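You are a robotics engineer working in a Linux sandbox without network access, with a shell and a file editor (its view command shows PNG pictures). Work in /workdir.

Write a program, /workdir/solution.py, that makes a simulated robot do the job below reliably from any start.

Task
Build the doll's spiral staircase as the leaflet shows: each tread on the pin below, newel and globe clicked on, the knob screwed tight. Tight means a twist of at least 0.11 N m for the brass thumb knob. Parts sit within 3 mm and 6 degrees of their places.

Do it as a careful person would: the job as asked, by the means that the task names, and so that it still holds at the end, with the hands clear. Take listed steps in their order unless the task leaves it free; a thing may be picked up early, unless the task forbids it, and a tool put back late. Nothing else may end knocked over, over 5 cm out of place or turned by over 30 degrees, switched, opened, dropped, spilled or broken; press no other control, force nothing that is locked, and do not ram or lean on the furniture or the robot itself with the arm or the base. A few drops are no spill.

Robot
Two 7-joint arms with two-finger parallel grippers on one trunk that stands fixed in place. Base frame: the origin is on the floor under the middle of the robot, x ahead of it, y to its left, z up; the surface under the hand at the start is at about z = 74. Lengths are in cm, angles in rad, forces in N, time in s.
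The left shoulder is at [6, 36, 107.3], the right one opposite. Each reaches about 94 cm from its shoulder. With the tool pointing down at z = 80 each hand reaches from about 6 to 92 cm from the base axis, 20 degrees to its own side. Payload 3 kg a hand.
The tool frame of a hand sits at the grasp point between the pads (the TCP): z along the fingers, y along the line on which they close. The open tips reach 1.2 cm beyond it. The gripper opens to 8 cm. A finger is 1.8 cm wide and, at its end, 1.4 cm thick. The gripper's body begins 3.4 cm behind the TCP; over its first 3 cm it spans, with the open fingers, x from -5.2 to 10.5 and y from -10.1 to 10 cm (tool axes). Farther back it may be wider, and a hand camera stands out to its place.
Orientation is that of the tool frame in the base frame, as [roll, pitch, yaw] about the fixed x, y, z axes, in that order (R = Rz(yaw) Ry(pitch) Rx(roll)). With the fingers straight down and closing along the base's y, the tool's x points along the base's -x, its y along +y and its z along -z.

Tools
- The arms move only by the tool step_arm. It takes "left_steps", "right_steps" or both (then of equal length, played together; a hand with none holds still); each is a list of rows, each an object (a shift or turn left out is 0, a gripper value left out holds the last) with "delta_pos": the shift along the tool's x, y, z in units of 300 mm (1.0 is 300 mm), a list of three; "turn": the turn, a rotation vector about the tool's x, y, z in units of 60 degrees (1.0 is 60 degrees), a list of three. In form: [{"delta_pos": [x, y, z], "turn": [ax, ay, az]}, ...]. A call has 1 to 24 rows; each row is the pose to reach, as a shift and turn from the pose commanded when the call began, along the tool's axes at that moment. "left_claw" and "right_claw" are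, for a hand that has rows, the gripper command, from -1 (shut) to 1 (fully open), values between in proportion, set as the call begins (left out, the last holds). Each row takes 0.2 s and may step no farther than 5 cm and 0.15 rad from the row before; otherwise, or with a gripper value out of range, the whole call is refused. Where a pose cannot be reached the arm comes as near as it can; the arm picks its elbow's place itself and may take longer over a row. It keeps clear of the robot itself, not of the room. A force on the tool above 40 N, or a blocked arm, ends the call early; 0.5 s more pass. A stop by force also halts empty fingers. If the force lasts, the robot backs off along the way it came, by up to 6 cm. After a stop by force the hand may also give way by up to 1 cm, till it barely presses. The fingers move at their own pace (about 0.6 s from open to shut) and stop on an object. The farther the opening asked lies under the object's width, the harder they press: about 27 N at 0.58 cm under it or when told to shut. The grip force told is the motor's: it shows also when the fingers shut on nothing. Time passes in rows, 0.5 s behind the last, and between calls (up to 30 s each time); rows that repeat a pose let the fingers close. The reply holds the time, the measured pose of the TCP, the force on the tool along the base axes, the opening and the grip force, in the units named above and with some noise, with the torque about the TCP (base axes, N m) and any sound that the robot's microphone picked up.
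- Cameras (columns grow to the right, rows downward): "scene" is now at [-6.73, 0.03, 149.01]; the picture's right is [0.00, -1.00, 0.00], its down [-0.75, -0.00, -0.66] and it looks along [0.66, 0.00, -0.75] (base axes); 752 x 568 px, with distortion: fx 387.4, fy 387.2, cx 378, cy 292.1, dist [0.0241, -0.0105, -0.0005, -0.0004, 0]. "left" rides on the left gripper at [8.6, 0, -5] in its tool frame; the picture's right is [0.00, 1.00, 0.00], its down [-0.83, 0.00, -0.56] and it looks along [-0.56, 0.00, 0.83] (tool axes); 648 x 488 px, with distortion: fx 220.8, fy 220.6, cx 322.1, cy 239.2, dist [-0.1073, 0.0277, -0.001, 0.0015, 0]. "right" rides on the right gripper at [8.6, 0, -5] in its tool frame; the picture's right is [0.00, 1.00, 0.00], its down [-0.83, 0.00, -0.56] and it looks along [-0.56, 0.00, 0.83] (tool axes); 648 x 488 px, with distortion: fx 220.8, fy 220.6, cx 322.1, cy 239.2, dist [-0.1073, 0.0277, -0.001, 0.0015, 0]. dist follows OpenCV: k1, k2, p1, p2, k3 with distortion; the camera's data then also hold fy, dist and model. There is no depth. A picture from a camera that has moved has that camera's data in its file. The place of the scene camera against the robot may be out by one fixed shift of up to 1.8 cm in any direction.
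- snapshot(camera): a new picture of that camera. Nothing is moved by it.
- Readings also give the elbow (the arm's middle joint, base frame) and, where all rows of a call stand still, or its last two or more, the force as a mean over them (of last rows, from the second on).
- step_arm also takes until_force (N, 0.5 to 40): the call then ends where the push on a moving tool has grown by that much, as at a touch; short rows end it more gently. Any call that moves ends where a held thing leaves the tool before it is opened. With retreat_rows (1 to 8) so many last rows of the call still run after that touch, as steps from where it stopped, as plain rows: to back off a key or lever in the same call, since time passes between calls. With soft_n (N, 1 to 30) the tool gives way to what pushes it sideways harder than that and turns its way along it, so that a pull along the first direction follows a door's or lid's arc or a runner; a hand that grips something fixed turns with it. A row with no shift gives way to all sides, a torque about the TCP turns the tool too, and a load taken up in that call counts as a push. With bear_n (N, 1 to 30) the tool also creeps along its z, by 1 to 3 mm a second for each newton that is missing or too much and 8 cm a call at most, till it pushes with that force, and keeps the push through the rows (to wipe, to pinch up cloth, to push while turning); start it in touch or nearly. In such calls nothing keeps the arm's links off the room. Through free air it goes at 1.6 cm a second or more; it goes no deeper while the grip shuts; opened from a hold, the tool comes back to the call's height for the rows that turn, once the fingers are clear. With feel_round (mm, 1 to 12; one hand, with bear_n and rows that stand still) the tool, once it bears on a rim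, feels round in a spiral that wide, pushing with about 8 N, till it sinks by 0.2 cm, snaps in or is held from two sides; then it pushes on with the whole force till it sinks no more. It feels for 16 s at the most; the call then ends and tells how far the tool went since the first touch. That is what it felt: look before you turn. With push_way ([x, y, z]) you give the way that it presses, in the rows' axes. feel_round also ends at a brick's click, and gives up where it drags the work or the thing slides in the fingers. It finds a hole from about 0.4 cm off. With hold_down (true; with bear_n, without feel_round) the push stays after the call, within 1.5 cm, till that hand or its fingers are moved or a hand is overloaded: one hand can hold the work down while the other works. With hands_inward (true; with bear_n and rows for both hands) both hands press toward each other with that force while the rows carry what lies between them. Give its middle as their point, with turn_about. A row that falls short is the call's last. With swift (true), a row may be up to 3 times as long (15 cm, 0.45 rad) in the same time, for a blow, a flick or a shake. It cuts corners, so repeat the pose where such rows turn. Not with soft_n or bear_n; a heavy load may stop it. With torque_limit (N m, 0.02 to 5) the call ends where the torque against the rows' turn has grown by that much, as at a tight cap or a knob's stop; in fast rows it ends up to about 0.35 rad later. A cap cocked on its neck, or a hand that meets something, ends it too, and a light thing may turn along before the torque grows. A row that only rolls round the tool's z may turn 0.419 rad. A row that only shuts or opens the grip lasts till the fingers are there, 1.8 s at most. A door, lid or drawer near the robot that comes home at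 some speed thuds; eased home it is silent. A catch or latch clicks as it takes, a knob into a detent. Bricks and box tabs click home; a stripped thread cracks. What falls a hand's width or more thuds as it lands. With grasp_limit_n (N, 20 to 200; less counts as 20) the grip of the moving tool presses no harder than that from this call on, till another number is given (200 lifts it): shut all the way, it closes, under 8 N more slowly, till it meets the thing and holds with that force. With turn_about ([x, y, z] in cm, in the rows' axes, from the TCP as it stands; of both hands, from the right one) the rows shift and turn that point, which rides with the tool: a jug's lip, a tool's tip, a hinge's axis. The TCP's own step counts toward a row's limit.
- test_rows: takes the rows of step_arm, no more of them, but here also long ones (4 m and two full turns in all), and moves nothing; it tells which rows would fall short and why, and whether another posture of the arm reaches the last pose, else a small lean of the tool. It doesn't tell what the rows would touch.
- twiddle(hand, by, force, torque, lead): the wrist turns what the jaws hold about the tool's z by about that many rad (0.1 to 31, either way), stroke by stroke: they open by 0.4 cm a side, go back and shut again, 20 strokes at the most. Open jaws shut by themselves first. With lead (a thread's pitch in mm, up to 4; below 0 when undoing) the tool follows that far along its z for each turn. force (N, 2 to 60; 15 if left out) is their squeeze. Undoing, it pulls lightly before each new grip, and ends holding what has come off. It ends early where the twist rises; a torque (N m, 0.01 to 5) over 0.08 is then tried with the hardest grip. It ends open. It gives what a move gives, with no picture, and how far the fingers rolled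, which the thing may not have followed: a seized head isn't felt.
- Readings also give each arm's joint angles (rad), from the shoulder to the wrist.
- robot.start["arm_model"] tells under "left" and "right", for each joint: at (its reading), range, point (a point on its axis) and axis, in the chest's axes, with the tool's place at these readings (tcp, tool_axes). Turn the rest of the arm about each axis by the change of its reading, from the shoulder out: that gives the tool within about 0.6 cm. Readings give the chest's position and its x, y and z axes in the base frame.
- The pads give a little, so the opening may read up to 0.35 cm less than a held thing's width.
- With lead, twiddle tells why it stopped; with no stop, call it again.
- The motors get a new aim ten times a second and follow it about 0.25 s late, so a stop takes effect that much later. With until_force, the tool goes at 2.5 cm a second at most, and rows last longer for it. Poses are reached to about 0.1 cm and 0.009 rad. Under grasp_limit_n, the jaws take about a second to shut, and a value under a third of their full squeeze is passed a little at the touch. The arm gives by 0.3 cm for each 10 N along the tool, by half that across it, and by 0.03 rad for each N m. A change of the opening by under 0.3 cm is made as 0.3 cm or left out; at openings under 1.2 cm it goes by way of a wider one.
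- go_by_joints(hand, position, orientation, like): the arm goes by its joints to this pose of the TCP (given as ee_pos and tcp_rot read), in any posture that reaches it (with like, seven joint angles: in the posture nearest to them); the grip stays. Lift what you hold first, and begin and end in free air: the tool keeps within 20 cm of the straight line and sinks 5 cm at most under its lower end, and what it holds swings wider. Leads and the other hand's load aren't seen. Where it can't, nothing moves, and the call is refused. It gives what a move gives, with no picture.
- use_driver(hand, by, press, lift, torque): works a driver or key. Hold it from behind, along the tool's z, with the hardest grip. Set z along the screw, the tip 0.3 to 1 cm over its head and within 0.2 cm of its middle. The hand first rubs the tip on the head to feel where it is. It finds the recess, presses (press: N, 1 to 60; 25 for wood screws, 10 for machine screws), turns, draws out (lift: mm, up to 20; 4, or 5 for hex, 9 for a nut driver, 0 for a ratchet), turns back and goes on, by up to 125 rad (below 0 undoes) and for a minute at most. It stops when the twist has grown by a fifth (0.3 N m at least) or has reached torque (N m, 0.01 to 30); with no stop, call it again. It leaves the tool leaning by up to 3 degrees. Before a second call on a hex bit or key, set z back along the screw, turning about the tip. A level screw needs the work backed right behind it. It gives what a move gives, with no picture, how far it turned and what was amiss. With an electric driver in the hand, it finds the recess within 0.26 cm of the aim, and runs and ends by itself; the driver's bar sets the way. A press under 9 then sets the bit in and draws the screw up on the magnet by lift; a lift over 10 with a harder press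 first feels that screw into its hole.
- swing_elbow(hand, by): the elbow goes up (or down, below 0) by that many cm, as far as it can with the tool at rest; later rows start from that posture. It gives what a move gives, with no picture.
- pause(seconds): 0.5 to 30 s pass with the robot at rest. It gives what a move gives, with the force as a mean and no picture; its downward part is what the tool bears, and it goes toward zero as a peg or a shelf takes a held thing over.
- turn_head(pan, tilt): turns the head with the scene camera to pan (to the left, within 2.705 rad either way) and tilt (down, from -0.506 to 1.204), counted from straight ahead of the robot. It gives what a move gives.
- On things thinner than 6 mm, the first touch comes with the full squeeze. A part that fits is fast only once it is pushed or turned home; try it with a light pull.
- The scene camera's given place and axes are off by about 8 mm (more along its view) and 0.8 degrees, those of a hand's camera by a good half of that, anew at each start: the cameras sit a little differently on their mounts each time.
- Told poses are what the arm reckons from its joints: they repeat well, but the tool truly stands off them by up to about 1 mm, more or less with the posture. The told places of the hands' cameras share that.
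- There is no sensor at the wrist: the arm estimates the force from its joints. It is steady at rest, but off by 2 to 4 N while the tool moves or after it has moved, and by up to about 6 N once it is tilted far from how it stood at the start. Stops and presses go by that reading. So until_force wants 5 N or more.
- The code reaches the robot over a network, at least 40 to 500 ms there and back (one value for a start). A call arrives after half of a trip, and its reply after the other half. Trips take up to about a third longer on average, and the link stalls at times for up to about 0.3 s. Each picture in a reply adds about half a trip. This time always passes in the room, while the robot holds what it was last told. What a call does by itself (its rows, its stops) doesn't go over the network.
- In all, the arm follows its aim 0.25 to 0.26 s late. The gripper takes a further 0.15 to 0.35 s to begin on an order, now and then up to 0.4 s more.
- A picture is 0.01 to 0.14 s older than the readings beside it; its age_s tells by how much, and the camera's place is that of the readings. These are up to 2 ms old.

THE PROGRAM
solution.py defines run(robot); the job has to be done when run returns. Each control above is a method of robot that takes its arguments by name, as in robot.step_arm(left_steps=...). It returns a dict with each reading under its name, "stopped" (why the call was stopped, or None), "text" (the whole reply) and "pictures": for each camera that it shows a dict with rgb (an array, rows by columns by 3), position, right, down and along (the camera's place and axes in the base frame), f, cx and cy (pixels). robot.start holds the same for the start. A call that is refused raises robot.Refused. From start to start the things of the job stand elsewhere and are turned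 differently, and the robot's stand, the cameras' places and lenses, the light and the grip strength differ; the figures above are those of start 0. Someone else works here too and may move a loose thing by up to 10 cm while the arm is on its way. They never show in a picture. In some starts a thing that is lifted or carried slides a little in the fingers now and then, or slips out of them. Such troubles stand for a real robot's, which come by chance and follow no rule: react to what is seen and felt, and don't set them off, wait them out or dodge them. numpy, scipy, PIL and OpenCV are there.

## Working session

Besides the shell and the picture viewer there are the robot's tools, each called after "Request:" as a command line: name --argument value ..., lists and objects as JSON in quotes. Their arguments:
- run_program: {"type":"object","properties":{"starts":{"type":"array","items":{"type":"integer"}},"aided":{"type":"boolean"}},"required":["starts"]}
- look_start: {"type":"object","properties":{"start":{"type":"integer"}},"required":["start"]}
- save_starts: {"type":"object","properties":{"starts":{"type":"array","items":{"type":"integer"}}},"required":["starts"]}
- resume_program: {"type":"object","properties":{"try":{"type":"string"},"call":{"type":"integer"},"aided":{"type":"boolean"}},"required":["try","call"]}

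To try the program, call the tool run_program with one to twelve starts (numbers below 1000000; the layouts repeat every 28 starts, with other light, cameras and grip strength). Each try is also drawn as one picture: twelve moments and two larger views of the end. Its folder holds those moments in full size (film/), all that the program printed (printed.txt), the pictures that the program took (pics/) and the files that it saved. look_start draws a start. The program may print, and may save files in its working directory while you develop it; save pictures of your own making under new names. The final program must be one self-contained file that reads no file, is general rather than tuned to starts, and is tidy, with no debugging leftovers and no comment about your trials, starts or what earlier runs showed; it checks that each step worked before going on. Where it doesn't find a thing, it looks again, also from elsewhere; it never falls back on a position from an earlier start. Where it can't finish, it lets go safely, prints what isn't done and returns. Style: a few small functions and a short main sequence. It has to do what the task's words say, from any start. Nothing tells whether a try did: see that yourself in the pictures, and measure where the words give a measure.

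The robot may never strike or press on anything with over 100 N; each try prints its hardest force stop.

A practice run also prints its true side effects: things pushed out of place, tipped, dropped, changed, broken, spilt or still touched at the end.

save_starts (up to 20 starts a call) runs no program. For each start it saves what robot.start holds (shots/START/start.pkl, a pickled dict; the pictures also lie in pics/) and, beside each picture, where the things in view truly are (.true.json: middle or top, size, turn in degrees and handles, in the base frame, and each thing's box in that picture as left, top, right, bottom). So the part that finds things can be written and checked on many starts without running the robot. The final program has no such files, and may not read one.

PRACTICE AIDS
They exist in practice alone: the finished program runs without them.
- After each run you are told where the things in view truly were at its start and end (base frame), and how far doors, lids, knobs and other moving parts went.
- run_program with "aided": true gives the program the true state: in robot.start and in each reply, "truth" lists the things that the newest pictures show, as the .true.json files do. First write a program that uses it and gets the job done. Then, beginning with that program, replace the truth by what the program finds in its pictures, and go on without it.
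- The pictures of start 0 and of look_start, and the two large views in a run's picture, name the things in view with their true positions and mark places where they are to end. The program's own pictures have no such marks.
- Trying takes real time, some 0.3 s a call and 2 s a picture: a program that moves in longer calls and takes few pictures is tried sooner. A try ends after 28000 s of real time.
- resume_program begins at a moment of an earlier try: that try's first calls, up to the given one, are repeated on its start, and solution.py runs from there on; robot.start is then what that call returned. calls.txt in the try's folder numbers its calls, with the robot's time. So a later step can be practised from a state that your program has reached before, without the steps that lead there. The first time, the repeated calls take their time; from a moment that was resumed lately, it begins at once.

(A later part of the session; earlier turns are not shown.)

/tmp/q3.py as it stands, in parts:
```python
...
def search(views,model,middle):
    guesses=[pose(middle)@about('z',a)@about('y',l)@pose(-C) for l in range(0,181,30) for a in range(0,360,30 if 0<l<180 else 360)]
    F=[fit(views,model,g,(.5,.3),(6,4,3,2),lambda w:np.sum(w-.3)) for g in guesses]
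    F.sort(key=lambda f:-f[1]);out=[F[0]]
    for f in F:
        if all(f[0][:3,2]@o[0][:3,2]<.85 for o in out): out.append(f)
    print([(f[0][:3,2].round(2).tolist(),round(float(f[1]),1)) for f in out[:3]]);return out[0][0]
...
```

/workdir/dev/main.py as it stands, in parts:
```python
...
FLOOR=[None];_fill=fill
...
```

```bash
cd /workdir; for s in 114 105 88; do echo "=== $s"; grep -E "^(PLAN|DROP|TRUE|STOCK)|TROUBLE|FLOOR|REFUSED" runs/035_start$s/printed.txt | sed -E 's/ tre\[[^]]*\]( |$)/ /g; s/ tre\[[^]]*\]( |$)/ /g; s/ tre\[[^]]*\]( |$)/ /g; s/ tre\[[^]]*\]( |$)/ /g' | cut -c1-230; done
```

```text
=== 114
STOCK c48 lacks [] new[48.8, 1.4, 78.5] kno[60.2, 30.1, 76.2] top[66.5, -29.1, 77.6] glo[42.9, 11.1, 75.0]L70 col[50.5, 10.0, 76.0] lan[74.3, -28.7, 78.7]
PLAN c49 newel z0.0 left waist 0 score 2.72 from [48.8  1.4 75. ] lean 0 (0s)
PLAN c76 globe z6.3 STOPOVER globe left top 0 score 0.58 from [43.7 10.8 74.7] lean 70 (109s)
   TROUBLE c93 the fingers met something on the way to the globe
PLAN c97 tread z0.0 right rail 55 score 2.40 from [ 49.  -30.3  75. ] lean 0 (2s)
DROP c109 tread [ 58.1 -13.7  88.5]
STOCK c193 lacks ['landing'] col[50.5, 10.0, 76.0] kno[60.2, 30.1, 76.3] top[66.4, -29.1, 77.6] glo[43.0, 11.1, 74.9]L77 
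TRUE 
PLAN c194 tread z0.0 right rail 55 score 2.40 from [ 53.5 -28.8  75. ] lean 0 (2s)
PLAN c223 tread z1.6 right rail 55 score 2.25 from [ 49.  -17.2  75. ] lean 0 (5s)
DROP c232 tread [ 49.6 -16.7  85.6]
STOCK c316 lacks ['landing', 'tread'] col[50.5, 10.0, 76.0] top[66.4, -29.1, 77.6] glo[43.0, 11.1, 74.9]L75 kno[60.2, 30.1, 76.3] 
TRUE 
PLAN c317 tread z1.6 right rail 55 score 2.29 from [48.7 -5.2 75. ] lean 0 (5s)
PLAN c347 knob z22.0 STOPOVER tread right rail 30 score 2.10 from [61.7 18.2 75. ] lean 0 (9s)
PLAN c367 knob z22.0 STOPOVER knob left waist 15 score 2.15 from [60.2 30.1 75. ] lean 0 (9s)
DROP c380 knob [61.  26.2 84.2]
STOCK c463 lacks ['landing', 'tread'] col[50.5, 10.0, 76.0] top[66.4, -29.1, 77.5] kno[61.0, 26.1, 76.3] glo[43.0, 11.1, 75.0]L70 
TRUE 
PLAN c464 knob z22.0 left waist 0 score 2.30 from [61.  26.1 75. ] lean 0 (0s)
=== 105
STOCK c44 lacks [] kno[52.7, -5.2, 75.6]L34 top[62.2, -19.2, 77.6] new[58.9, -8.6, 78.5] glo[65.0, -41.3, 75.9] col[56.7, -0.3, 76.0] lan[79.2, -43.4, 78.8] tre[67.2, -48.5, 78.4]L18 tre[54.5, -49.7, 77.9]L24
PLAN c45 newel z0.0 left waist 0 score 2.67 from [58.9 -8.6 75. ] lean 0 (1s)
   TROUBLE c60 the newel does not show in the fingers
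   FLOOR c116 [75.37 -7.91] -4.0
STOCK c146 lacks [] kno[52.6, -5.2, 75.5]L34 new[60.0, 15.9, 78.5] glo[64.9, -41.3, 75.9] top[62.2, -19.2, 77.6] col[56.7, -0.3, 76.0] tre[67.2, -48.5, 78.4]L17 lan[79.2, -43.4, 78.7] tre[54.6, -49.7, 77.9]L24
PLAN c146 newel z0.0 right waist 0 score 2.46 from [60.  15.9 75. ] lean 0 (0s)
   TROUBLE c174 the newel does not sit right yet
   FLOOR c214 [75.26 -7.92] -4.9
STOCK c244 lacks [] new[68.0, -4.7, 79.9] kno[52.7, -5.2, 75.6]L34 glo[65.0, -41.3, 75.9] top[62.2, -19.2, 77.6] col[56.7, -0.3, 76.0] tre[67.2, -48.5, 78.4]L17 lan[79.2, -43.4, 78.7] tre[54.6, -49.7, 77.9]L24
PLAN c244 newel z0.0 right waist 0 score 2.31 from [68.  -4.7 76.4] lean 0 (2s)
   FLOOR c260 [75.37 -8.1 ] -3.5
   TROUBLE c272 the newel does not sit right yet
   FLOOR c312 [75.22 -7.92] -5.3
STOCK c312 lacks [] new[68.0, -5.0, 79.9] kno[52.7, -5.2, 75.6]L33 top[62.3, -19.2, 77.6] glo[65.0, -41.3, 75.9] col[56.7, -0.3, 76.0] tre[67.2, -48.5, 78.4]L18 lan[79.2, -43.5, 78.8] tre[54.7, -49.3, 78.1]L19
PLAN c312 newel z0.0 left waist 0 score 2.27 from [68.  -5.  76.4] lean 0 (4s)
   TROUBLE c339 the newel does not sit right yet
=== 88
STOCK c48 lacks [] kno[47.6, -23.9, 75.4] new[53.8, -8.6, 78.5] top[55.7, 1.1, 77.6] col[58.1, -13.5, 76.0] glo[57.3, -6.6, 75.9] lan[78.9, -37.7, 78.7] tre[46.5, 4.9, 78.1]L18 tre[63.4, 33.0, 78.3]L17 
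PLAN c49 topiary z0.0 left waist -15 score 2.06 from [55.7  1.1 75.1] lean 0 (1s)
DROP c64 topiary [61.5  0.7 88.6]
STOCK c112 lacks [] kno[47.6, -23.9, 75.4] new[53.8, -8.6, 78.5] col[58.1, -13.5, 76.0] glo[57.3, -6.6, 76.0] top[61.4, 0.8, 79.0] lan[78.9, -37.7, 78.7] tre[46.5, 4.9, 78.1]L18 tre[63.4, 33.0, 78.2]L17 
TRUE 
PLAN c113 topiary z0.0 left waist -15 score 2.05 from [61.4  0.8 76.4] lean 0 (1s)
PLAN c142 tread z0.0 right rail 55 score 2.40 from [47.8  1.5 74.7] lean 18 (2s)
DROP c154 tread [55.6 -1.7 89.8]
STOCK c204 lacks [] kno[47.6, -23.9, 75.4] new[53.8, -8.6, 78.5] col[58.1, -13.5, 76.0] glo[57.3, -6.6, 76.0] lan[78.9, -37.7, 78.7] tre[63.4, 33.0, 78.3]L17 tre[63.7, -0.2, 76.9]L99
TRUE r tread[63.8, -0.2, 76.8]L98
PLAN c205 tread z0.0 right rail 55 score 2.39 from [ 60.6 -38.6  75. ] lean 0 (4s)
PLAN c234 landing z17.6 right rail 30 score 2.59 from [ 79.8 -33.8  75. ] lean 0 (0s)
DROP c246 landing [ 76.  -22.4  85. ]
STOCK c295 lacks [] kno[47.6, -23.8, 75.4] new[53.8, -8.6, 78.6] glo[57.3, -6.6, 76.0] col[58.1, -13.5, 76.0] tre[63.4, 33.0, 78.2]L17 lan[73.0, -21.3, 78.1]L97 tre[63.7, -0.2, 76.9]L99
TRUE r tread[63.8, -0.2, 76.8]L98 landing[73.0, -21.3, 78.0]L98
PLAN c296 tread z1.6 right rail 55 score 2.39 from [ 47. -44.  75.] lean 0 (2s)
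PLAN c327 knob z22.0 right waist 0 score 2.07 from [ 47.6 -23.8  74.1] lean 0 (1s)
DROP c338 knob [ 58.2 -16.6  85. ]
STOCK c386 lacks [] new[53.8, -8.6, 78.6] glo[57.3, -6.6, 76.0] col[58.1, -13.5, 76.0] kno[58.2, -16.6, 76.3] tre[63.4, 33.0, 78.3]L17 tre[63.7, -0.2, 76.9]L99 lan[73.0, -21.3, 78.1]L98
TRUE r tread[63.8, -0.2, 76.8]L98 landing[73.0, -21.3, 78.0]L98
PLAN c387 knob z22.0 STOPOVER knob right waist -15 score 1.42 from [ 58.2 -16.6  75. ] lean 0 (2s)
PLAN c406 knob z22.0 right waist 0 score 2.39 from [ 70.4 -37.9  75. ] lean 0 (1s)
```

```bash
cd /workdir; cat > dev/lg.sh <<'E'
#!/bin/bash
# compact log: lg.sh RUN
grep -E "^(PLAN|DROP|TRUE|STOCK)|TROUBLE|FLOOR|REFUSED" runs/$1/printed.txt | perl -pe 's/ (tre|new|top|col|kno|glo|lan)\[[^]]*\](?= |$)//g if /^STOCK/; s/ lean 0//; s/score //' | grep -v "^TRUE $" | cut -c1-200
E
chmod +x dev/lg.sh; for s in 42 59 51 97; do echo "=== $s"; dev/lg.sh 035_start$s | grep -v "^PLAN c[0-9]* \(knob\|collar\)"; done; grep -h STOCK runs/03*_start{58,86,114}/printed.txt | grep -o "^STOCK c4[0-9] \|^STOCK c5[0-9] \|glo\[[^]]*\]L\?[0-9]*" | paste -s | cut -c1-600
```

```text
=== 42
=== 59
=== 51
=== 97
STOCK c48 	glo[43.0, 11.1, 74.9]	glo[49.9, 1.9, 75.8]	glo[49.9, 1.3, 75.8]	glo[50.2, 1.8, 75.8]	glo[49.9, 2.0, 75.8]	glo[50.1, 2.5, 75.8]	glo[50.3, 1.9, 75.8]	STOCK c48 	glo[43.1, 11.1, 75.0]	glo[53.9, -22.0, 75.9]L96	glo[57.7, 4.6, 83.7]	STOCK c48 	glo[43.0, 11.1, 74.9]L75	glo[43.0, 11.1, 74.9]L75	glo[43.0, 11.1, 74.9]L77	glo[43.0, 11.1, 74.9]L77	glo[43.0, 11.1, 74.9]L71	glo[43.0, 11.1, 74.9]L76	glo[43.0, 11.1, 74.9]L75	STOCK c48 	glo[42.9, 11.1, 75.0]L70	glo[43.0, 11.1, 74.9]L77	glo[43.0, 11.1, 74.9]L75	glo[43.0, 11.1, 75.0]L70dev/lg.sh: line 3: perl: command not found
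dev/lg.sh: line 3: perl: command not found
dev/lg.sh: line 3: perl: command not found
dev/lg.sh: line 3: perl: command not found
```

```bash
cd /workdir; sed -n 4,42p runs/035_start105/printed.txt | grep -v STOCK | cut -c1-220; sed -n 45,75p runs/035_start105/calls.txt | cut -c1-150; head -20 dev/notes.py
```

```text
PLAN c45 newel z0.0 left waist 0 score 2.67 from [58.9 -8.6 75. ] lean 0 (1s)
[1] c51 refit newel at [58.77 -8.59 75.02] [-0.  -0.  -1.3] d [-0.09  0.01  0.  ] [-0. -0. -0.] q 0.68
[2] c53 refit newel at [58.8  -8.57 75.02] [-0.  -0.  -1.3] d [ 0.03  0.02 -0.  ] [-0. -0. -0.] q 0.63
[3] c60 hold newel d [0. 0. 0.] [0. 0. 0.] q 0.11 w [-9.31, 0.6, 1.85, 0.3, -0.7, 140.2] g 1.09
   TROUBLE c60 the newel does not show in the fingers
the newel does not show in the fingers; looking again
   SWING 64 off [-0.01  0.    0.01 -0.   -0.01  0.01  0.01] q2 0.67 dt 2.1
   SWING 65 off [-0.02  0.    0.02 -0.   -0.01  0.    0.01] q2 0.50 dt 2.2
   SWING 66 off [-0.02  0.    0.02 -0.   -0.01  0.01  0.01] q2 0.34 dt 2.1
[4] c68 hold newel d [0.   0.1  0.77] [-1.2  0.   0. ] q 0.50 w [-15.39, 23.88, -0.19, -1.1, -0.2, 0.1] g 1.09
   STOP 69 step_arm stopped in row 11 (left 
[5] c74 refit newel at [59.92 15.98 75.03] [-0.  0.  0.] d [-0.09 -0.02  0.02] [-0.  0.  0.] q 0.63
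   SWING 77 off [ 0.   -0.   -0.    0.    0.   -0.   -0.01] q2 0.30 dt 2.2
   SWING 78 off [ 0.02 -0.   -0.03  0.    0.01 -0.   -0.01] q2 0.21 dt 2.0
   SWING 79 off [ 0.09 -0.   -0.09  0.    0.01 -0.   -0.01] q2 0.12 dt 2.1
   FLOOR c116 [75.37 -7.91] -4.0
PLAN c146 newel z0.0 right waist 0 score 2.46 from [60.  15.9 75. ] lean 0 (0s)
[6] c153 refit newel at [59.91 16.   74.96] [-0.  -0.  -5.6] d [-0.05  0.06 -0.04] [-0. -0.  0.] q 0.69
[7] c155 refit newel at [59.91 16.   74.98] [-0.  -0.  -5.6] d [ 0.01 -0.    0.03] [-0. -0. -0.] q 0.68
[8] c162 hold newel d [0.   0.01 1.01] [-0.1 -0.   0. ] q 0.41 w [-6.73, 0.24, 0.74, -0.1, -0.1, -164.3] g 1.09
[9] c162 look_at_guide pin at [67.74 -4.95 76.4 ] [ 0.  -0.  -3.8] d [-0.09 -0.01 -0.  ] [ 0. -0.  0.] q 0.03
[10] c166 hold newel d [-0. -0. -0.] [-0. -0.  0.] q 0.43 w [-7.51, 3.13, 0.02, 0.1, -0.1, -163.8] g 1.09
[11] c174 refit newel at [67.96 -4.73 76.4 ] [   0.     0.  -163.8] d [ 0.12  0.21 -0.01] [ 0.  0. -0.] q 0.36
   TROUBLE c174 the newel does not sit right yet
the newel does not sit right yet; looking again
   FLOOR c214 [75.26 -7.92] -4.9
PLAN c244 newel z0.0 right waist 0 score 2.31 from [68.  -4.7 76.4] lean 0 (2s)
[12] c251 refit newel at [67.94 -4.72 76.42] [-0.   0.  -4.6] d [-0.04  0.03  0.  ] [-0.  0.  0.] q 0.41
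[13] c253 refit newel at [67.94 -4.71 76.41] [-0.   0.  -4.6] d [ 0.    0.01 -0.  ] [-0.  0.  0.] q 0.38
[14] c260 hold newel d [-0. -0. -0.] [-0.4  0.  -0. ] q 0.35 w [-6.72, 0.36, 1.71, 0.2, 0.1, -164.8] g 1.12
   FLOOR c260 [75.37 -8.1 ] -3.5
[15] c260 look_at_guide pin at [67.8  -5.04 76.4 ] [-0.  -0.  -3.5] d [-0.02 -0.01 -0.  ] [-0. -0.  0.] q 0.03
[16] c264 hold newel d [-0.  0. -0.] [-0.1  0.  -0. ] q 0.36 w [-7.52, 3.09, 0.04, -0.1, -0.0, -163.5] g 1.12
   STOP 267 step_arm stopped in row 8 (right hand): the force on the tool passed its limit at 40 N (the readings are from after the stop); the commanded pose is now the measured one
[17] c272 refit newel at [67.92 -4.94 76.43] [   0.     0.  -163.5] d [0.1  0.09 0.03] [0. 0. 0.] q 0.34
   TROUBLE c272 the newel does not sit right yet
the newel does not sit right yet; looking again
45 94.6 s pause
46 99.6 s step_arm
47 101.0 s step_arm
48 105.9 s step_arm
49 106.0 s snapshot
50 111.0 s step_arm
51 111.1 s snapshot
52 112.6 s step_arm
53 112.8 s snapshot
54 115.5 s step_arm
55 116.8 s step_arm
56 119.3 s step_arm
57 123.0 s step_arm
58 123.1 s snapshot
59 124.8 s step_arm
60 125.0 s snapshot
61 126.6 s step_arm
62 129.1 s step_arm
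63 130.6 s step_arm
64 132.7 s go_by_joints
65 134.9 s go_by_joints
66 137.0 s go_by_joints
67 138.6 s step_arm
68 138.8 s snapshot
69 142.1 s step_arm
70 143.3 s step_arm
71 145.3 s step_arm
72 145.4 s snapshot
73 147.9 s step_arm
74 148.1 s snapshot
75 149.1 s step_arm
import sys;sys.path.insert(0,'/workdir/dev')
from data import *
ALL={m.name:m for m in globals().copy().values() if isinstance(m,Model)}
def rundir(run): return glob.glob(f'/workdir/runs/{run}*')[0]
import functools
@functools.cache
def picmap(run):
    P=sorted((f for f in glob.glob(rundir(run)+'/pics/*.png') if '/000_' not in f),key=lambda f:int(f.split('/')[-1].split('_')[0]))
    C=[int(l.split()[0]) for l in open(rundir(run)+'/calls.txt') if 'snapshot' in l]
    return dict(zip(C[::-1],P[::-1]))
def mkview(d,run):
    v=View.__new__(View);v.__dict__.update(d)
    v.rgb=np.float32(d['rgb'] if 'rgb' in d else cv2.imread(picmap(run)[d['key']])[...,::-1]);return v.balance(d['cast'])
def load(run,n):
    N=pickle.load(open(rundir(run)+f'/note{n:03d}.pkl','rb'));N['views']=[mkview(d,run) for d in N['views']];return N
if __name__=='__main__':
    ims=[];L=[];full='-f' in sys.argv;a=[x for x in sys.argv[1:] if x[0]!='-'];size=320 if '-s' in sys.argv else 400
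    for n in a[1:]:
        for n in (range(int(n.split(':')[0]),int(n.split(':')[1])+1) if ':' in n else [int(n)]):
            N=load(a[0],n)
```

```bash
cd /workdir; sed -i 's/perl -pe .*| grep -v "^TRUE/python3 -c "import sys,re\nfor l in sys.stdin: print((re.sub(r\x27 [a-z]{3}\\[[^]]*\\](?=\\s)\x27,\x27\x27,l) if l[:5]==\x27STOCK\x27 else l).replace(\x27 lean 0\x27,\x27\x27).replace(\x27score \x27,\x27\x27),end=\x27\x27)" | grep -v "^TRUE/' dev/lg.sh; cat > dev/lg.py <<'E'
import sys,re
for run in sys.argv[1:]:
  print('===',run)
  for l in open(f'/workdir/runs/{run}/printed.txt'):
    if not re.search(r'^(PLAN|DROP|TRUE .|STOCK)|TROUBLE|FLOOR|REFUSED',l) or l.strip()=='TRUE': continue
    if l[:5]=='STOCK': l=re.sub(r' [a-z]{3}\[[^]]*\](?=\s)','',l)
    print(l.replace(' lean 0','').replace('score ','').strip()[:200])
E
rm dev/lg.sh; python dev/notes.py 035_start105 -f 3 9; sed -n 20,50p dev/notes.py | cut -c1-200
```

```text
            N=load(a[0],n)
            for v in N['views'][-1:] if '-l' in sys.argv else N['views']:
                if full:
                    im=np.uint8(v.rgb).copy();P=outline(v,ALL[N['model']],N['at'])[0]
                    for q in v.project(carry(N['at'],P))[::3]: im[np.clip(int(q[1]+.5),0,487),np.clip(int(q[0]+.5),0,647)]=(0,255,0)
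                    ims.append(im[::-1,::-1][70:])
                else: ims.append(overlay(v,ALL[N['model']],N['at'],size,pad=20 if '-w' in sys.argv else 8))
                L.append(f"{n} {N['tag']} {N['quality']:.2f}")
    mont(ims,min(len(ims),3 if full else (6 if size==320 else 5)),labels=L)
```

View /tmp/a.png

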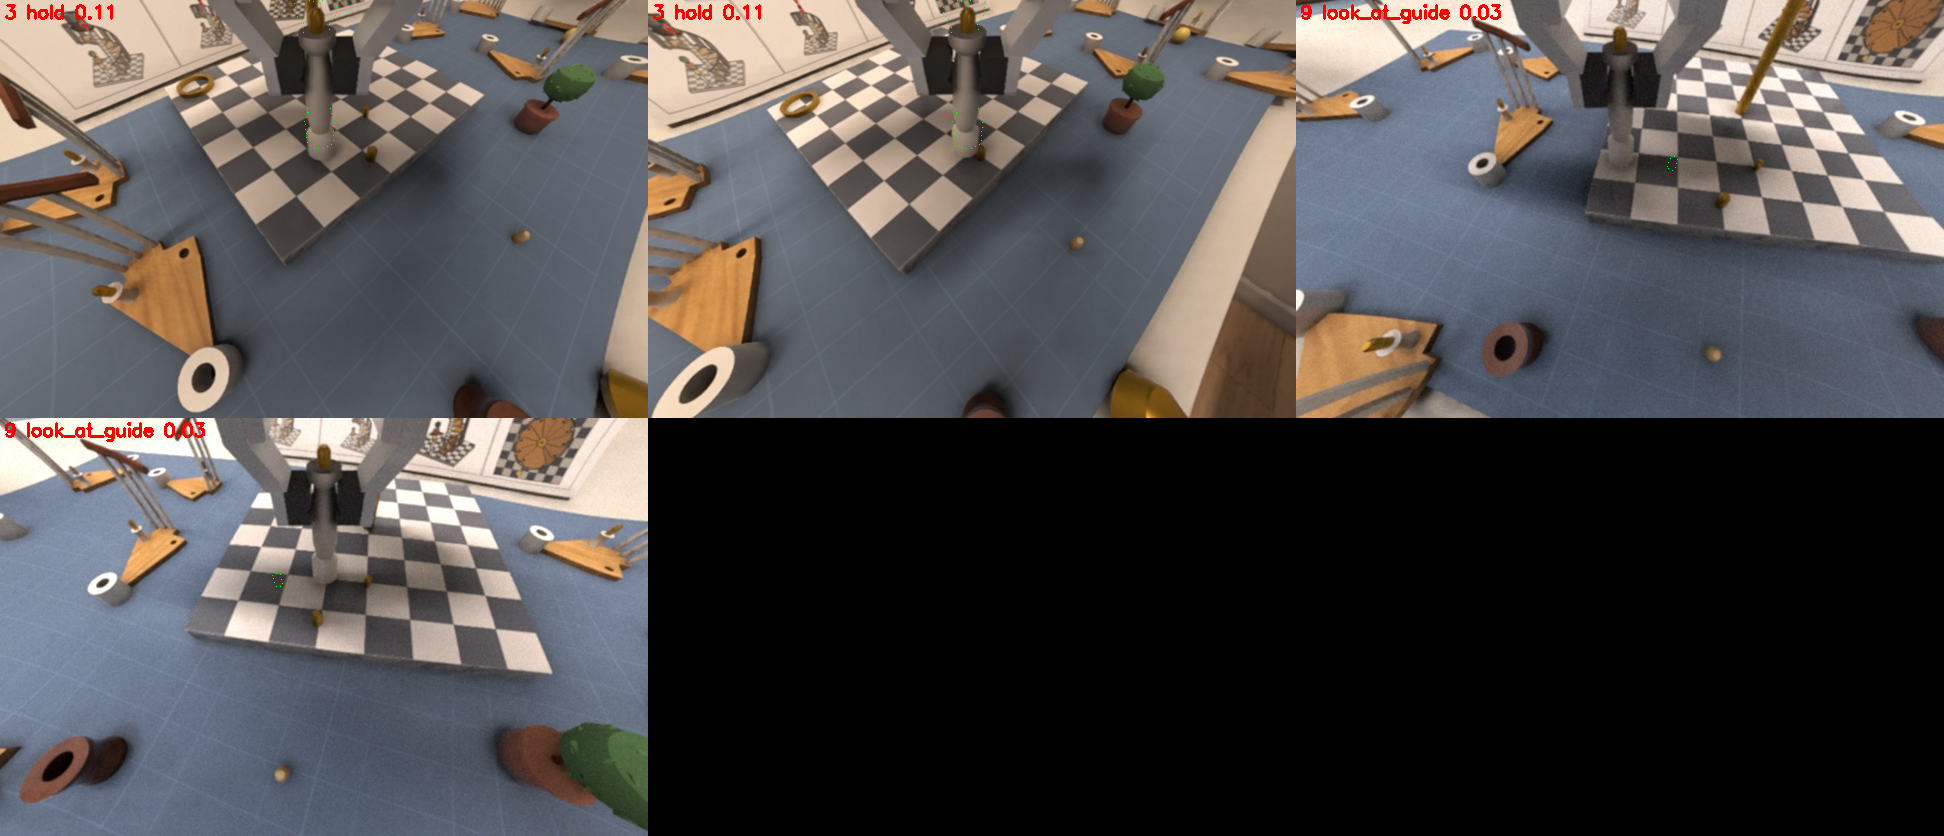

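```bash
cd /workdir; cat src/p3_floor.py; python dev/lg.py 035_start{42,59,51,97} | grep -v "^PLAN c[0-9]* \(knob\|collar\)"
```

```text
# ---------------------------------------------------------------- the chequered floor

SQUARE = np.array([2.3125, 2.5])
FLOOR_HEIGHT = 2.3


def chequer(points):
    """+1 on a light square, -1 on a dark one, 0 beside the floor."""
    cells = np.floor(points / SQUARE)
    return np.where(np.all((cells >= -4) & (cells < 4), -1), 1 - 2 * (cells.sum(-1) % 2), 0)


def spot_floor(view, table_z):
    """How well the chequers show in a picture (0 to 1), and their rough pose."""
    step, half, reach = 0.4, np.array([48.0, 56.0]), 13.2
    middle = shift(65, 0, table_z + FLOOR_HEIGHT)
    light = np.log(plan_view(view, view.rgb.mean(2), middle, half, step) + 20)
    light = np.tanh(4 * (light - cv2.GaussianBlur(light, (0, 0), 2.5 / step)))
    line = np.arange(-reach, reach + step / 2, step)
    grid = np.stack(np.meshgrid(line, line, indexing="ij"), -1)
    best = (0.0, None)
    for yaw in range(-90, 90, 3):
        pattern = chequer(grid @ about("z", yaw)[:2, :2]).astype(np.float32)
        match = cv2.matchTemplate(light, pattern, cv2.TM_CCORR) / np.abs(pattern).sum()
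        if match.max() > best[0]:
            at = np.array(np.unravel_index(match.argmax(), match.shape)) * step + reach - half
            best = (match.max(), middle @ shift(*at) @ about("z", yaw))
    return best


def chequer_corners(view, floor):
    """The corners seen near their expected places: on the floor, and in the picture."""
    step, half, size, slack = 0.05, 10.0, 12, 18
    flat = plan_view(view, view.rgb.mean(2), floor, (half, half), step)
    signs = np.sign(np.arange(-size, size + 1, dtype=np.float32))
    corners, seen = [], []
    for cell in itertools.product(range(-3, 4), repeat=2):
        row, col = np.rint((cell * SQUARE + half) / step).astype(int)
        span = size + slack
        patch = flat[row - span:row + span + 1, col - span:col + span + 1]
        match = cv2.matchTemplate(patch, np.outer(signs, signs), cv2.TM_CCOEFF_NORMED)
        _, top, _, at = cv2.minMaxLoc(match * (-1) ** (sum(cell) % 2))
        if top > 0.82:
            guess = np.float32([[[col + at[0] - slack, row + at[1] - slack]]])
            exact = cv2.cornerSubPix(flat, guess, (8, 8), (-1, -1), (3, 30, 0.01))[0, 0]
            corners.append([*(cell * SQUARE), 0])
            seen.append([*(exact[::-1] * step - half), 0])
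    return np.reshape(corners, (-1, 3)), view.project(carry(floor, np.reshape(seen, (-1, 3))))


def spot_pads(views):
    """Where the point between the open pads lies in the frame of that hand's camera."""
    views = [view.from_tool() for view in views]
    for view in views:
        view.opening = None
    at, _ = fit(views, PADS, np.eye(4), (0.5, FIXED), WIDE)
    return carry(inverse(views[0].camera), at[:3, 3])


def calibrate(views, table_z):
    """The pose of the floor's middle and each hand camera's mounting error."""
    spotted = [(view, *spot_floor(view, table_z)) for view in views]
    rough = max(spotted, key=lambda entry: entry[1])[2]
    guesses = {view: floor if abs(heading(inverse(rough) @ floor)) < 90 else floor @ about("z", 180)
               for view, score, floor in spotted if score > 0.3 and apart(floor, rough)[0] < 2.2}

    def unpack(x):
        return rough @ pose(x[:3]) @ about("z", x[3]), dict(zip(HANDS, x[4:].reshape(2, 6)))

    def misfit(x):
        floor, mounts = unpack(x)
        errors = [(view.correct(mounts[view.hand]).project(carry(floor, corners)) - pixels).ravel()
                  for view, corners, pixels in seen]
        errors += [300 * (carry(view.correct(mounts[view.hand]).camera, at) - view.tool[:3, 3]) for view, at in pads]
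        return np.concatenate(errors + [x[4:] / np.tile([0.5] * 3 + [0.01] * 3, 2)])

    x, pads = np.zeros(16), []
    for _ in range(3):
        seen = [(view, *chequer_corners(view, floor)) for view, floor in guesses.items()]
        seen = [entry for entry in seen if len(entry[1]) >= 12]
        if any(sum(entry[0].hand == hand for entry in seen) < 3 for hand in HANDS):
            raise Trouble("the chequered floor does not show well enough")
        x = least_squares(misfit, x, loss="soft_l1", f_scale=0.5, x_scale="jac").x
        floor, mounts = unpack(x)
        guesses = {view.correct(mounts[view.hand]): floor for view in views}
        own = [[view for view in views if view.hand == hand] for hand in HANDS]
        pads = [(some[0], spot_pads(some)) for some in own]
    if np.median(np.abs(misfit(x))) > 0.8:
        raise Trouble("the pictures of the chequered floor disagree")
    return floor, mounts


def floor_near(views, floor):
    """The floor's pose as calibrated views show it near a guess; None if too few of its corners show."""
    seen = [(view, *chequer_corners(view, floor)) for view in views]
    seen = [(corners, view.on_level(pixels, floor[2, 3])) for view, corners, pixels in seen if len(corners) >= 6]
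    if sum(len(corners) for corners, _ in seen) < 16:
        return None
    corners, spots = map(np.concatenate, zip(*seen))

    def slid(x):
        return floor @ shift(*x[:2]) @ about("z", x[2])

    return slid(least_squares(lambda x: (carry(slid(x), corners) - spots).ravel(), np.zeros(3),
                              loss="soft_l1", f_scale=0.05).x)


def colour_cast(views, floor):
    """The tint of the floor's dark squares, as a camera sees them."""
    middles = (np.array(list(np.ndindex(8, 8))) - 3.5) * SQUARE
    dark = carry(floor, np.c_[middles, np.zeros(64)][chequer(middles) < 0])
    seen = np.concatenate([sample(view.rgb, view.project(dark)[None])[0][in_sight(view, dark)] for view in views])
    return np.median((seen + 1) / (seen[:, 1:2] + 1), 0)


=== 035_start42
STOCK c44 lacks [] kno[52.8, 11.8, 75.6]L40 tre[66.7, 38.3, 78.1]L17 tre[87.9, 29.4, 78.3]L16
PLAN c45 newel z0.0 left waist 0 2.70 from [58.8 -3.6 75. ] (0s)
PLAN c76 globe z6.3 right waist -15 1.65 from [ 69.  -39.3  75. ] (1s)
DROP c104 globe [ 68.7 -29.   91.5]
STOCK c149 lacks [] kno[52.8, 11.8, 75.6]L39 tre[66.7, 38.3, 78.1]L17 tre[87.9, 29.4, 78.3]L16
TRUE mb knob[52.8, 11.8, 75.6]L40
PLAN c150 globe z6.3 STOPOVER tread left rail 45 2.07 from [ 69.4 -19.   75. ] (12s)
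PLAN c173 globe z6.3 right waist -15 1.63 from [ 68.7 -29.   75. ] (1s)
PLAN c209 tread z0.0 STOPOVER tread left rail 45 2.35 from [78.4 19.3 75. ] (20s)
DROP c220 tread [78.2 18.  86.8]
STOCK c264 lacks [] kno[52.8, 11.8, 75.6]L41 tre[66.7, 38.3, 78.1]L17 tre[87.9, 29.4, 78.3]L15
TRUE mb knob[52.8, 11.8, 75.6]L39
PLAN c265 tread z0.0 STOPOVER tread right rail 45 2.35 from [78.1 18.2 75. ] (8s)
PLAN c284 tread z0.0 STOPOVER tread left rail 55 1.55 from [85.1 32.2 75.2] lean 15 (9s)
PLAN c307 tread z0.0 right rail 55 2.35 from [ 63.1 -22.5  75. ] (4s)
PLAN c336 tread z1.6 right rail 55 2.38 from [ 61.5 -13.5  75. ] (3s)
DROP c348 tread [66.7 -9.9 84.9]
STOCK c392 lacks [] kno[52.8, 11.8, 75.6]L39 tre[66.7, 38.3, 78.1]L17 tre[62.7, -10.1, 79.4]L13
TRUE mb knob[52.8, 11.8, 75.6]L39
PLAN c393 tread z1.6 right rail 55 2.38 from [ 81.8 -19.1  75. ] (2s)
DROP c442 collar [66.9 -0.1 91.3]
STOCK c518 lacks ['collar'] kno[52.8, 11.8, 75.6]L40 tre[66.7, 38.3, 78.2]L17 tre[62.7, -10.1, 79.4]L12
TRUE  collar[62.1, 19.3, 0.8]L90 mb knob[52.8, 11.8, 75.6]L39
TROUBLE c519 no loose collar is in sight
STOCK c593 lacks ['collar'] kno[52.8, 11.8, 75.6]L40 tre[66.7, 38.3, 78.2]L17 tre[62.7, -10.1, 79.5]L12
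TROUBLE c593 no loose collar is in sight
STOCK c667 lacks ['collar'] kno[52.8, 11.8, 75.6]L40 tre[66.7, 38.3, 78.2]L17 tre[62.7, -10.1, 79.4]L13
TROUBLE c667 no loose collar is in sight
=== 035_start59
STOCK c42 lacks []
PLAN c43 newel z0.0 left waist 0 2.53 from [38.8  6.4 75. ] (0s)
PLAN c72 globe z6.3 right waist 0 1.93 from [43.7  6.8 75. ] (1s)
DROP c98 globe [45.4  7.9 85.5]
STOCK c141 lacks [] glo[43.7, 7.7, 76.0]L57
PLAN c142 globe z6.3 STOPOVER tread left rail 30 2.10 from [34.8 21.  75. ] (3s)
PLAN c159 globe z6.3 right waist 90 0.02 from [43.   7.5 75.5] lean 57 (5s)
FLOOR c188 [55.24  7.14] 0.1
TROUBLE c239 the globe does not go down into its place
FLOOR c293 [55.47  6.98] -0.0
STOCK c293 lacks [] glo[39.5, 22.0, 75.8]L97
PLAN c293 globe z6.3 right waist 75 0.23 from [40.4 22.  76. ] lean 97 (4s)
FLOOR c321 [55.29  7.12] 0.0
TROUBLE c330 the globe does not sit right yet
FLOOR c371 [55.47  6.99] -0.0
STOCK c371 lacks []
PLAN c371 globe z6.3 right waist 0 2.06 from [47.8  9.6 82.8] lean 3 (2s)
PLAN c407 tread z0.0 right rail 55 2.40 from [ 48.6 -20.   75. ] (5s)
DROP c417 tread [ 49.  -19.1  87. ]
STOCK c459 lacks []
PLAN c460 tread z0.0 right rail 55 2.40 from [38.8 -8.3 75. ] (2s)
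PLAN c488 tread z1.6 right rail 55 2.49 from [ 48.8 -18.9  75. ] (2s)
DROP c497 tread [ 50.7 -12.3  87.8]
STOCK c539 lacks [] tre[49.9, -17.5, 79.8]L14
PLAN c540 tread z1.6 right rail 55 2.49 from [ 51.5 -13.9  76.6] lean 14 (2s)
DROP c582 collar [42.7  4.4 81.7]
STOCK c623 lacks []
TROUBLE c650 the collar is not where it should be
=== 035_start51
STOCK c40 lacks [] tre[43.9, 42.9, 78.4]L13
PLAN c41 topiary z0.0 left waist 0 2.65 from [43.2  6.1 75.1] (8s)
DROP c53 topiary [43.6  6.2 83.5]
STOCK c94 lacks [] top[45.1, 9.6, 77.0]L66 tre[43.9, 42.9, 78.4]L13
TRUE topiary[45.1, 9.6, 76.9]L65
TROUBLE c95 the fingers cannot get at the topiary
STOCK c135 lacks [] top[45.1, 9.6, 77.0]L66 tre[43.9, 43.0, 78.4]L13
PLAN c135 topiary z0.0 STOPOVER tread left rail 30 2.10 from [64.5 19.9 75. ] (6s)
PLAN c152 topiary z0.0 left waist 75 -0.07 from [42.8  9.  76. ] lean 66 (2s)
FLOOR c168 [55.38  2.22] -0.0
PLAN c178 tread z0.0 right rail 55 2.39 from [ 48.6 -25.   75. ] (3s)
DROP c189 tread [ 51.4 -15.   91.8]
FLOOR c231 [55.41  1.99] -0.0
STOCK c231 lacks [] tre[43.9, 43.0, 78.4]L14
PLAN c232 tread z0.0 right rail 55 2.38 from [ 51.3 -14.5  75. ] (2s)
PLAN c261 tread z1.6 right rail 55 2.50 from [ 45.4 -12.6  75. ] (3s)
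DROP c270 tread [ 45.7 -12.2  84.3]
STOCK c312 lacks [] tre[43.9, 43.0, 78.4]L13
PLAN c313 tread z1.6 right rail 55 2.50 from [ 45.5 -12.1  75. ] (2s)
DROP c373 knob [46.1 20.4 82.6]
STOCK c414 lacks [] tre[43.9, 43.0, 78.4]L13
=== 035_start97
STOCK c44 lacks [] tre[88.7, 29.3, 78.3]L10
PLAN c45 topiary z0.0 left waist -30 1.18 from [ 52.7 -28.   74.1] (2s)
DROP c60 topiary [ 56.  -24.3  81.8]
STOCK c104 lacks [] col[63.2, 35.4, 76.0]L179 top[61.2, -24.2, 76.2]L91 tre[88.7, 29.4, 78.3]L10
TRUE topiary[61.2, -24.2, 76.1]L90
PLAN c105 topiary z0.0 STOPOVER tread left rail 55 2.10 from [ 56.5 -18.5  75. ] (18s)
PLAN c125 topiary z0.0 STOPOVER tread right rail 30 2.10 from [ 68.6 -18.2  75. ] (14s)
TROUBLE c148 the fingers cannot get at the topiary
STOCK c224 lacks [] col[63.3, 35.3, 75.9]L179 top[61.3, -24.2, 76.2]L91 tre[88.8, 29.3, 78.3]L10
TROUBLE c224 the fingers cannot get at the topiary
STOCK c298 lacks [] col[63.3, 35.3, 76.0]L179 top[61.3, -24.2, 76.2]L91 tre[88.8, 29.3, 78.2]L10
PLAN c298 topiary z0.0 STOPOVER topiary left waist -90 -0.88 from [ 58.7 -24.2  76.2] lean 91 (19s)
PLAN c317 topiary z0.0 STOPOVER tread right rail 30 2.10 from [68.6 19.3 75. ] (14s)
PLAN c341 topiary z0.0 STOPOVER tread left rail 30 2.10 from [84.  16.9 75. ] (17s)
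PLAN c362 topiary z0.0 STOPOVER topiary left waist 60 0.18 from [73.3 25.6 76.3] lean 91 (23s)
PLAN c382 topiary z0.0 left waist -30 1.13 from [ 59.8 -21.   75. ] (9s)
PLAN c413 tread z0.0 left rail 55 2.36 from [54.5 17.4 75. ] (10s)
DROP c423 tread [57.3 14.5 87.7]
STOCK c500 lacks [] col[63.3, 35.3, 75.9]L180 tre[88.8, 29.3, 78.2]L10
PLAN c501 tread z0.0 left rail 55 2.37 from [57.2 14.5 75. ] (10s)
FLOOR c519 [75.19 -2.97] -0.0
PLAN c540 tread z1.6 right rail 55 2.38 from [ 53.8 -37.8  75. ] (8s)
DROP c552 tread [ 55.7 -34.6  91.9]
STOCK c597 lacks [] tre[88.8, 29.3, 78.3]L10
PLAN c598 tread z1.6 right rail 55 2.38 from [ 55.7 -34.5  75. ] (2s)
DROP c647 collar [64.8 30.7 82.5]
STOCK c691 lacks [] tre[88.7, 29.4, 78.3]L10
TROUBLE c717 the collar is not where it should be
```

```bash
cd /workdir; awk '/PLAN c76/,/PLAN c97/' runs/035_start114/printed.txt | cut -c1-200; python - <<'E'
import numpy as np
from scipy.spatial.transform import Rotation as R
for l in open('/workdir/runs/035_start114/joints.txt'):
    d=eval(l)
    if 88<=d[0]<=95: print(d[0],d[1][0],d[1][3],R.from_euler('xyz',d[1][1]).as_matrix().round(2).T.tolist())
E
python dev/notes.py 035_start114 -w 8 10
```

```text
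PLAN c76 globe z6.3 STOPOVER globe left top 0 score 0.58 from [43.7 10.8 74.7] lean 70 (109s)
   SWING 85 off [-0.03  0.    0.03  0.   -0.   -0.    0.  ] q2 0.08 dt 2.4
   SWING 86 off [-0.06  0.    0.06 -0.   -0.01  0.    0.  ] q2 0.08 dt 2.4
   SWING 87 off [-0.1   0.    0.09 -0.   -0.02  0.    0.01] q2 0.08 dt 2.4
   SWING 88 off [-0.13  0.    0.13 -0.   -0.03  0.    0.02] q2 0.08 dt 2.3
[6] c90 refit globe at [43.74 10.71 74.78] [-35.1 -69.9  56. ] d [0. 0. 0.] [-0.9  0.2  0.2] q 0.74
[7] c90 refit globe at [43.74 10.71 74.78] [-35.1 -69.9  56. ] d [0. 0. 0.] [-0.9  0.2  0.2] q 0.65
[8] c92 refit globe at [43.75 10.73 74.81] [-34.8 -72.5  58. ] d [-0.   -0.   -0.01] [-0.8  1.1  0.1] q 0.48
   STOP 93 step_arm stopped in row 11 (left 
   TROUBLE c93 the fingers met something on the way to the globe
PLAN c97 tread z0.0 right rail 55 score 2.40 from [ 49.  -30.3  75. ] lean 0 (2s)
88 [42.56, 11.05, 87.01] [0.4, 1.0, 0.5] [[1.0, -0.0, 0.0], [-0.0, -1.0, -0.0], [0.0, 0.0, -1.0]]
89 [42.51, 11.11, 82.49] [0.8, 1.3, 2.0] [[1.0, 0.01, -0.01], [0.01, -1.0, 0.01], [-0.01, -0.01, -1.0]]
91 [42.38, 11.4, 78.49] [1.4, 1.1, 0.1] [[0.99, -0.07, 0.12], [-0.08, -0.99, 0.08], [0.12, -0.08, -0.99]]
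93 [42.56, 11.08, 75.6] [-0.1, -0.3, 2.1] [[0.99, -0.05, 0.15], [-0.06, -0.99, 0.08], [0.15, -0.09, -0.99]]
94 [42.55, 11.07, 75.61] [-0.1, 0.3, 1.5] [[0.99, -0.05, 0.15], [-0.06, -0.99, 0.08], [0.15, -0.09, -0.98]]
95 [42.55, 11.07, 75.61] [0.1, 0.3, 1.4] [[0.99, -0.05, 0.15], [-0.06, -0.99, 0.08], [0.15, -0.09, -0.98]]
```

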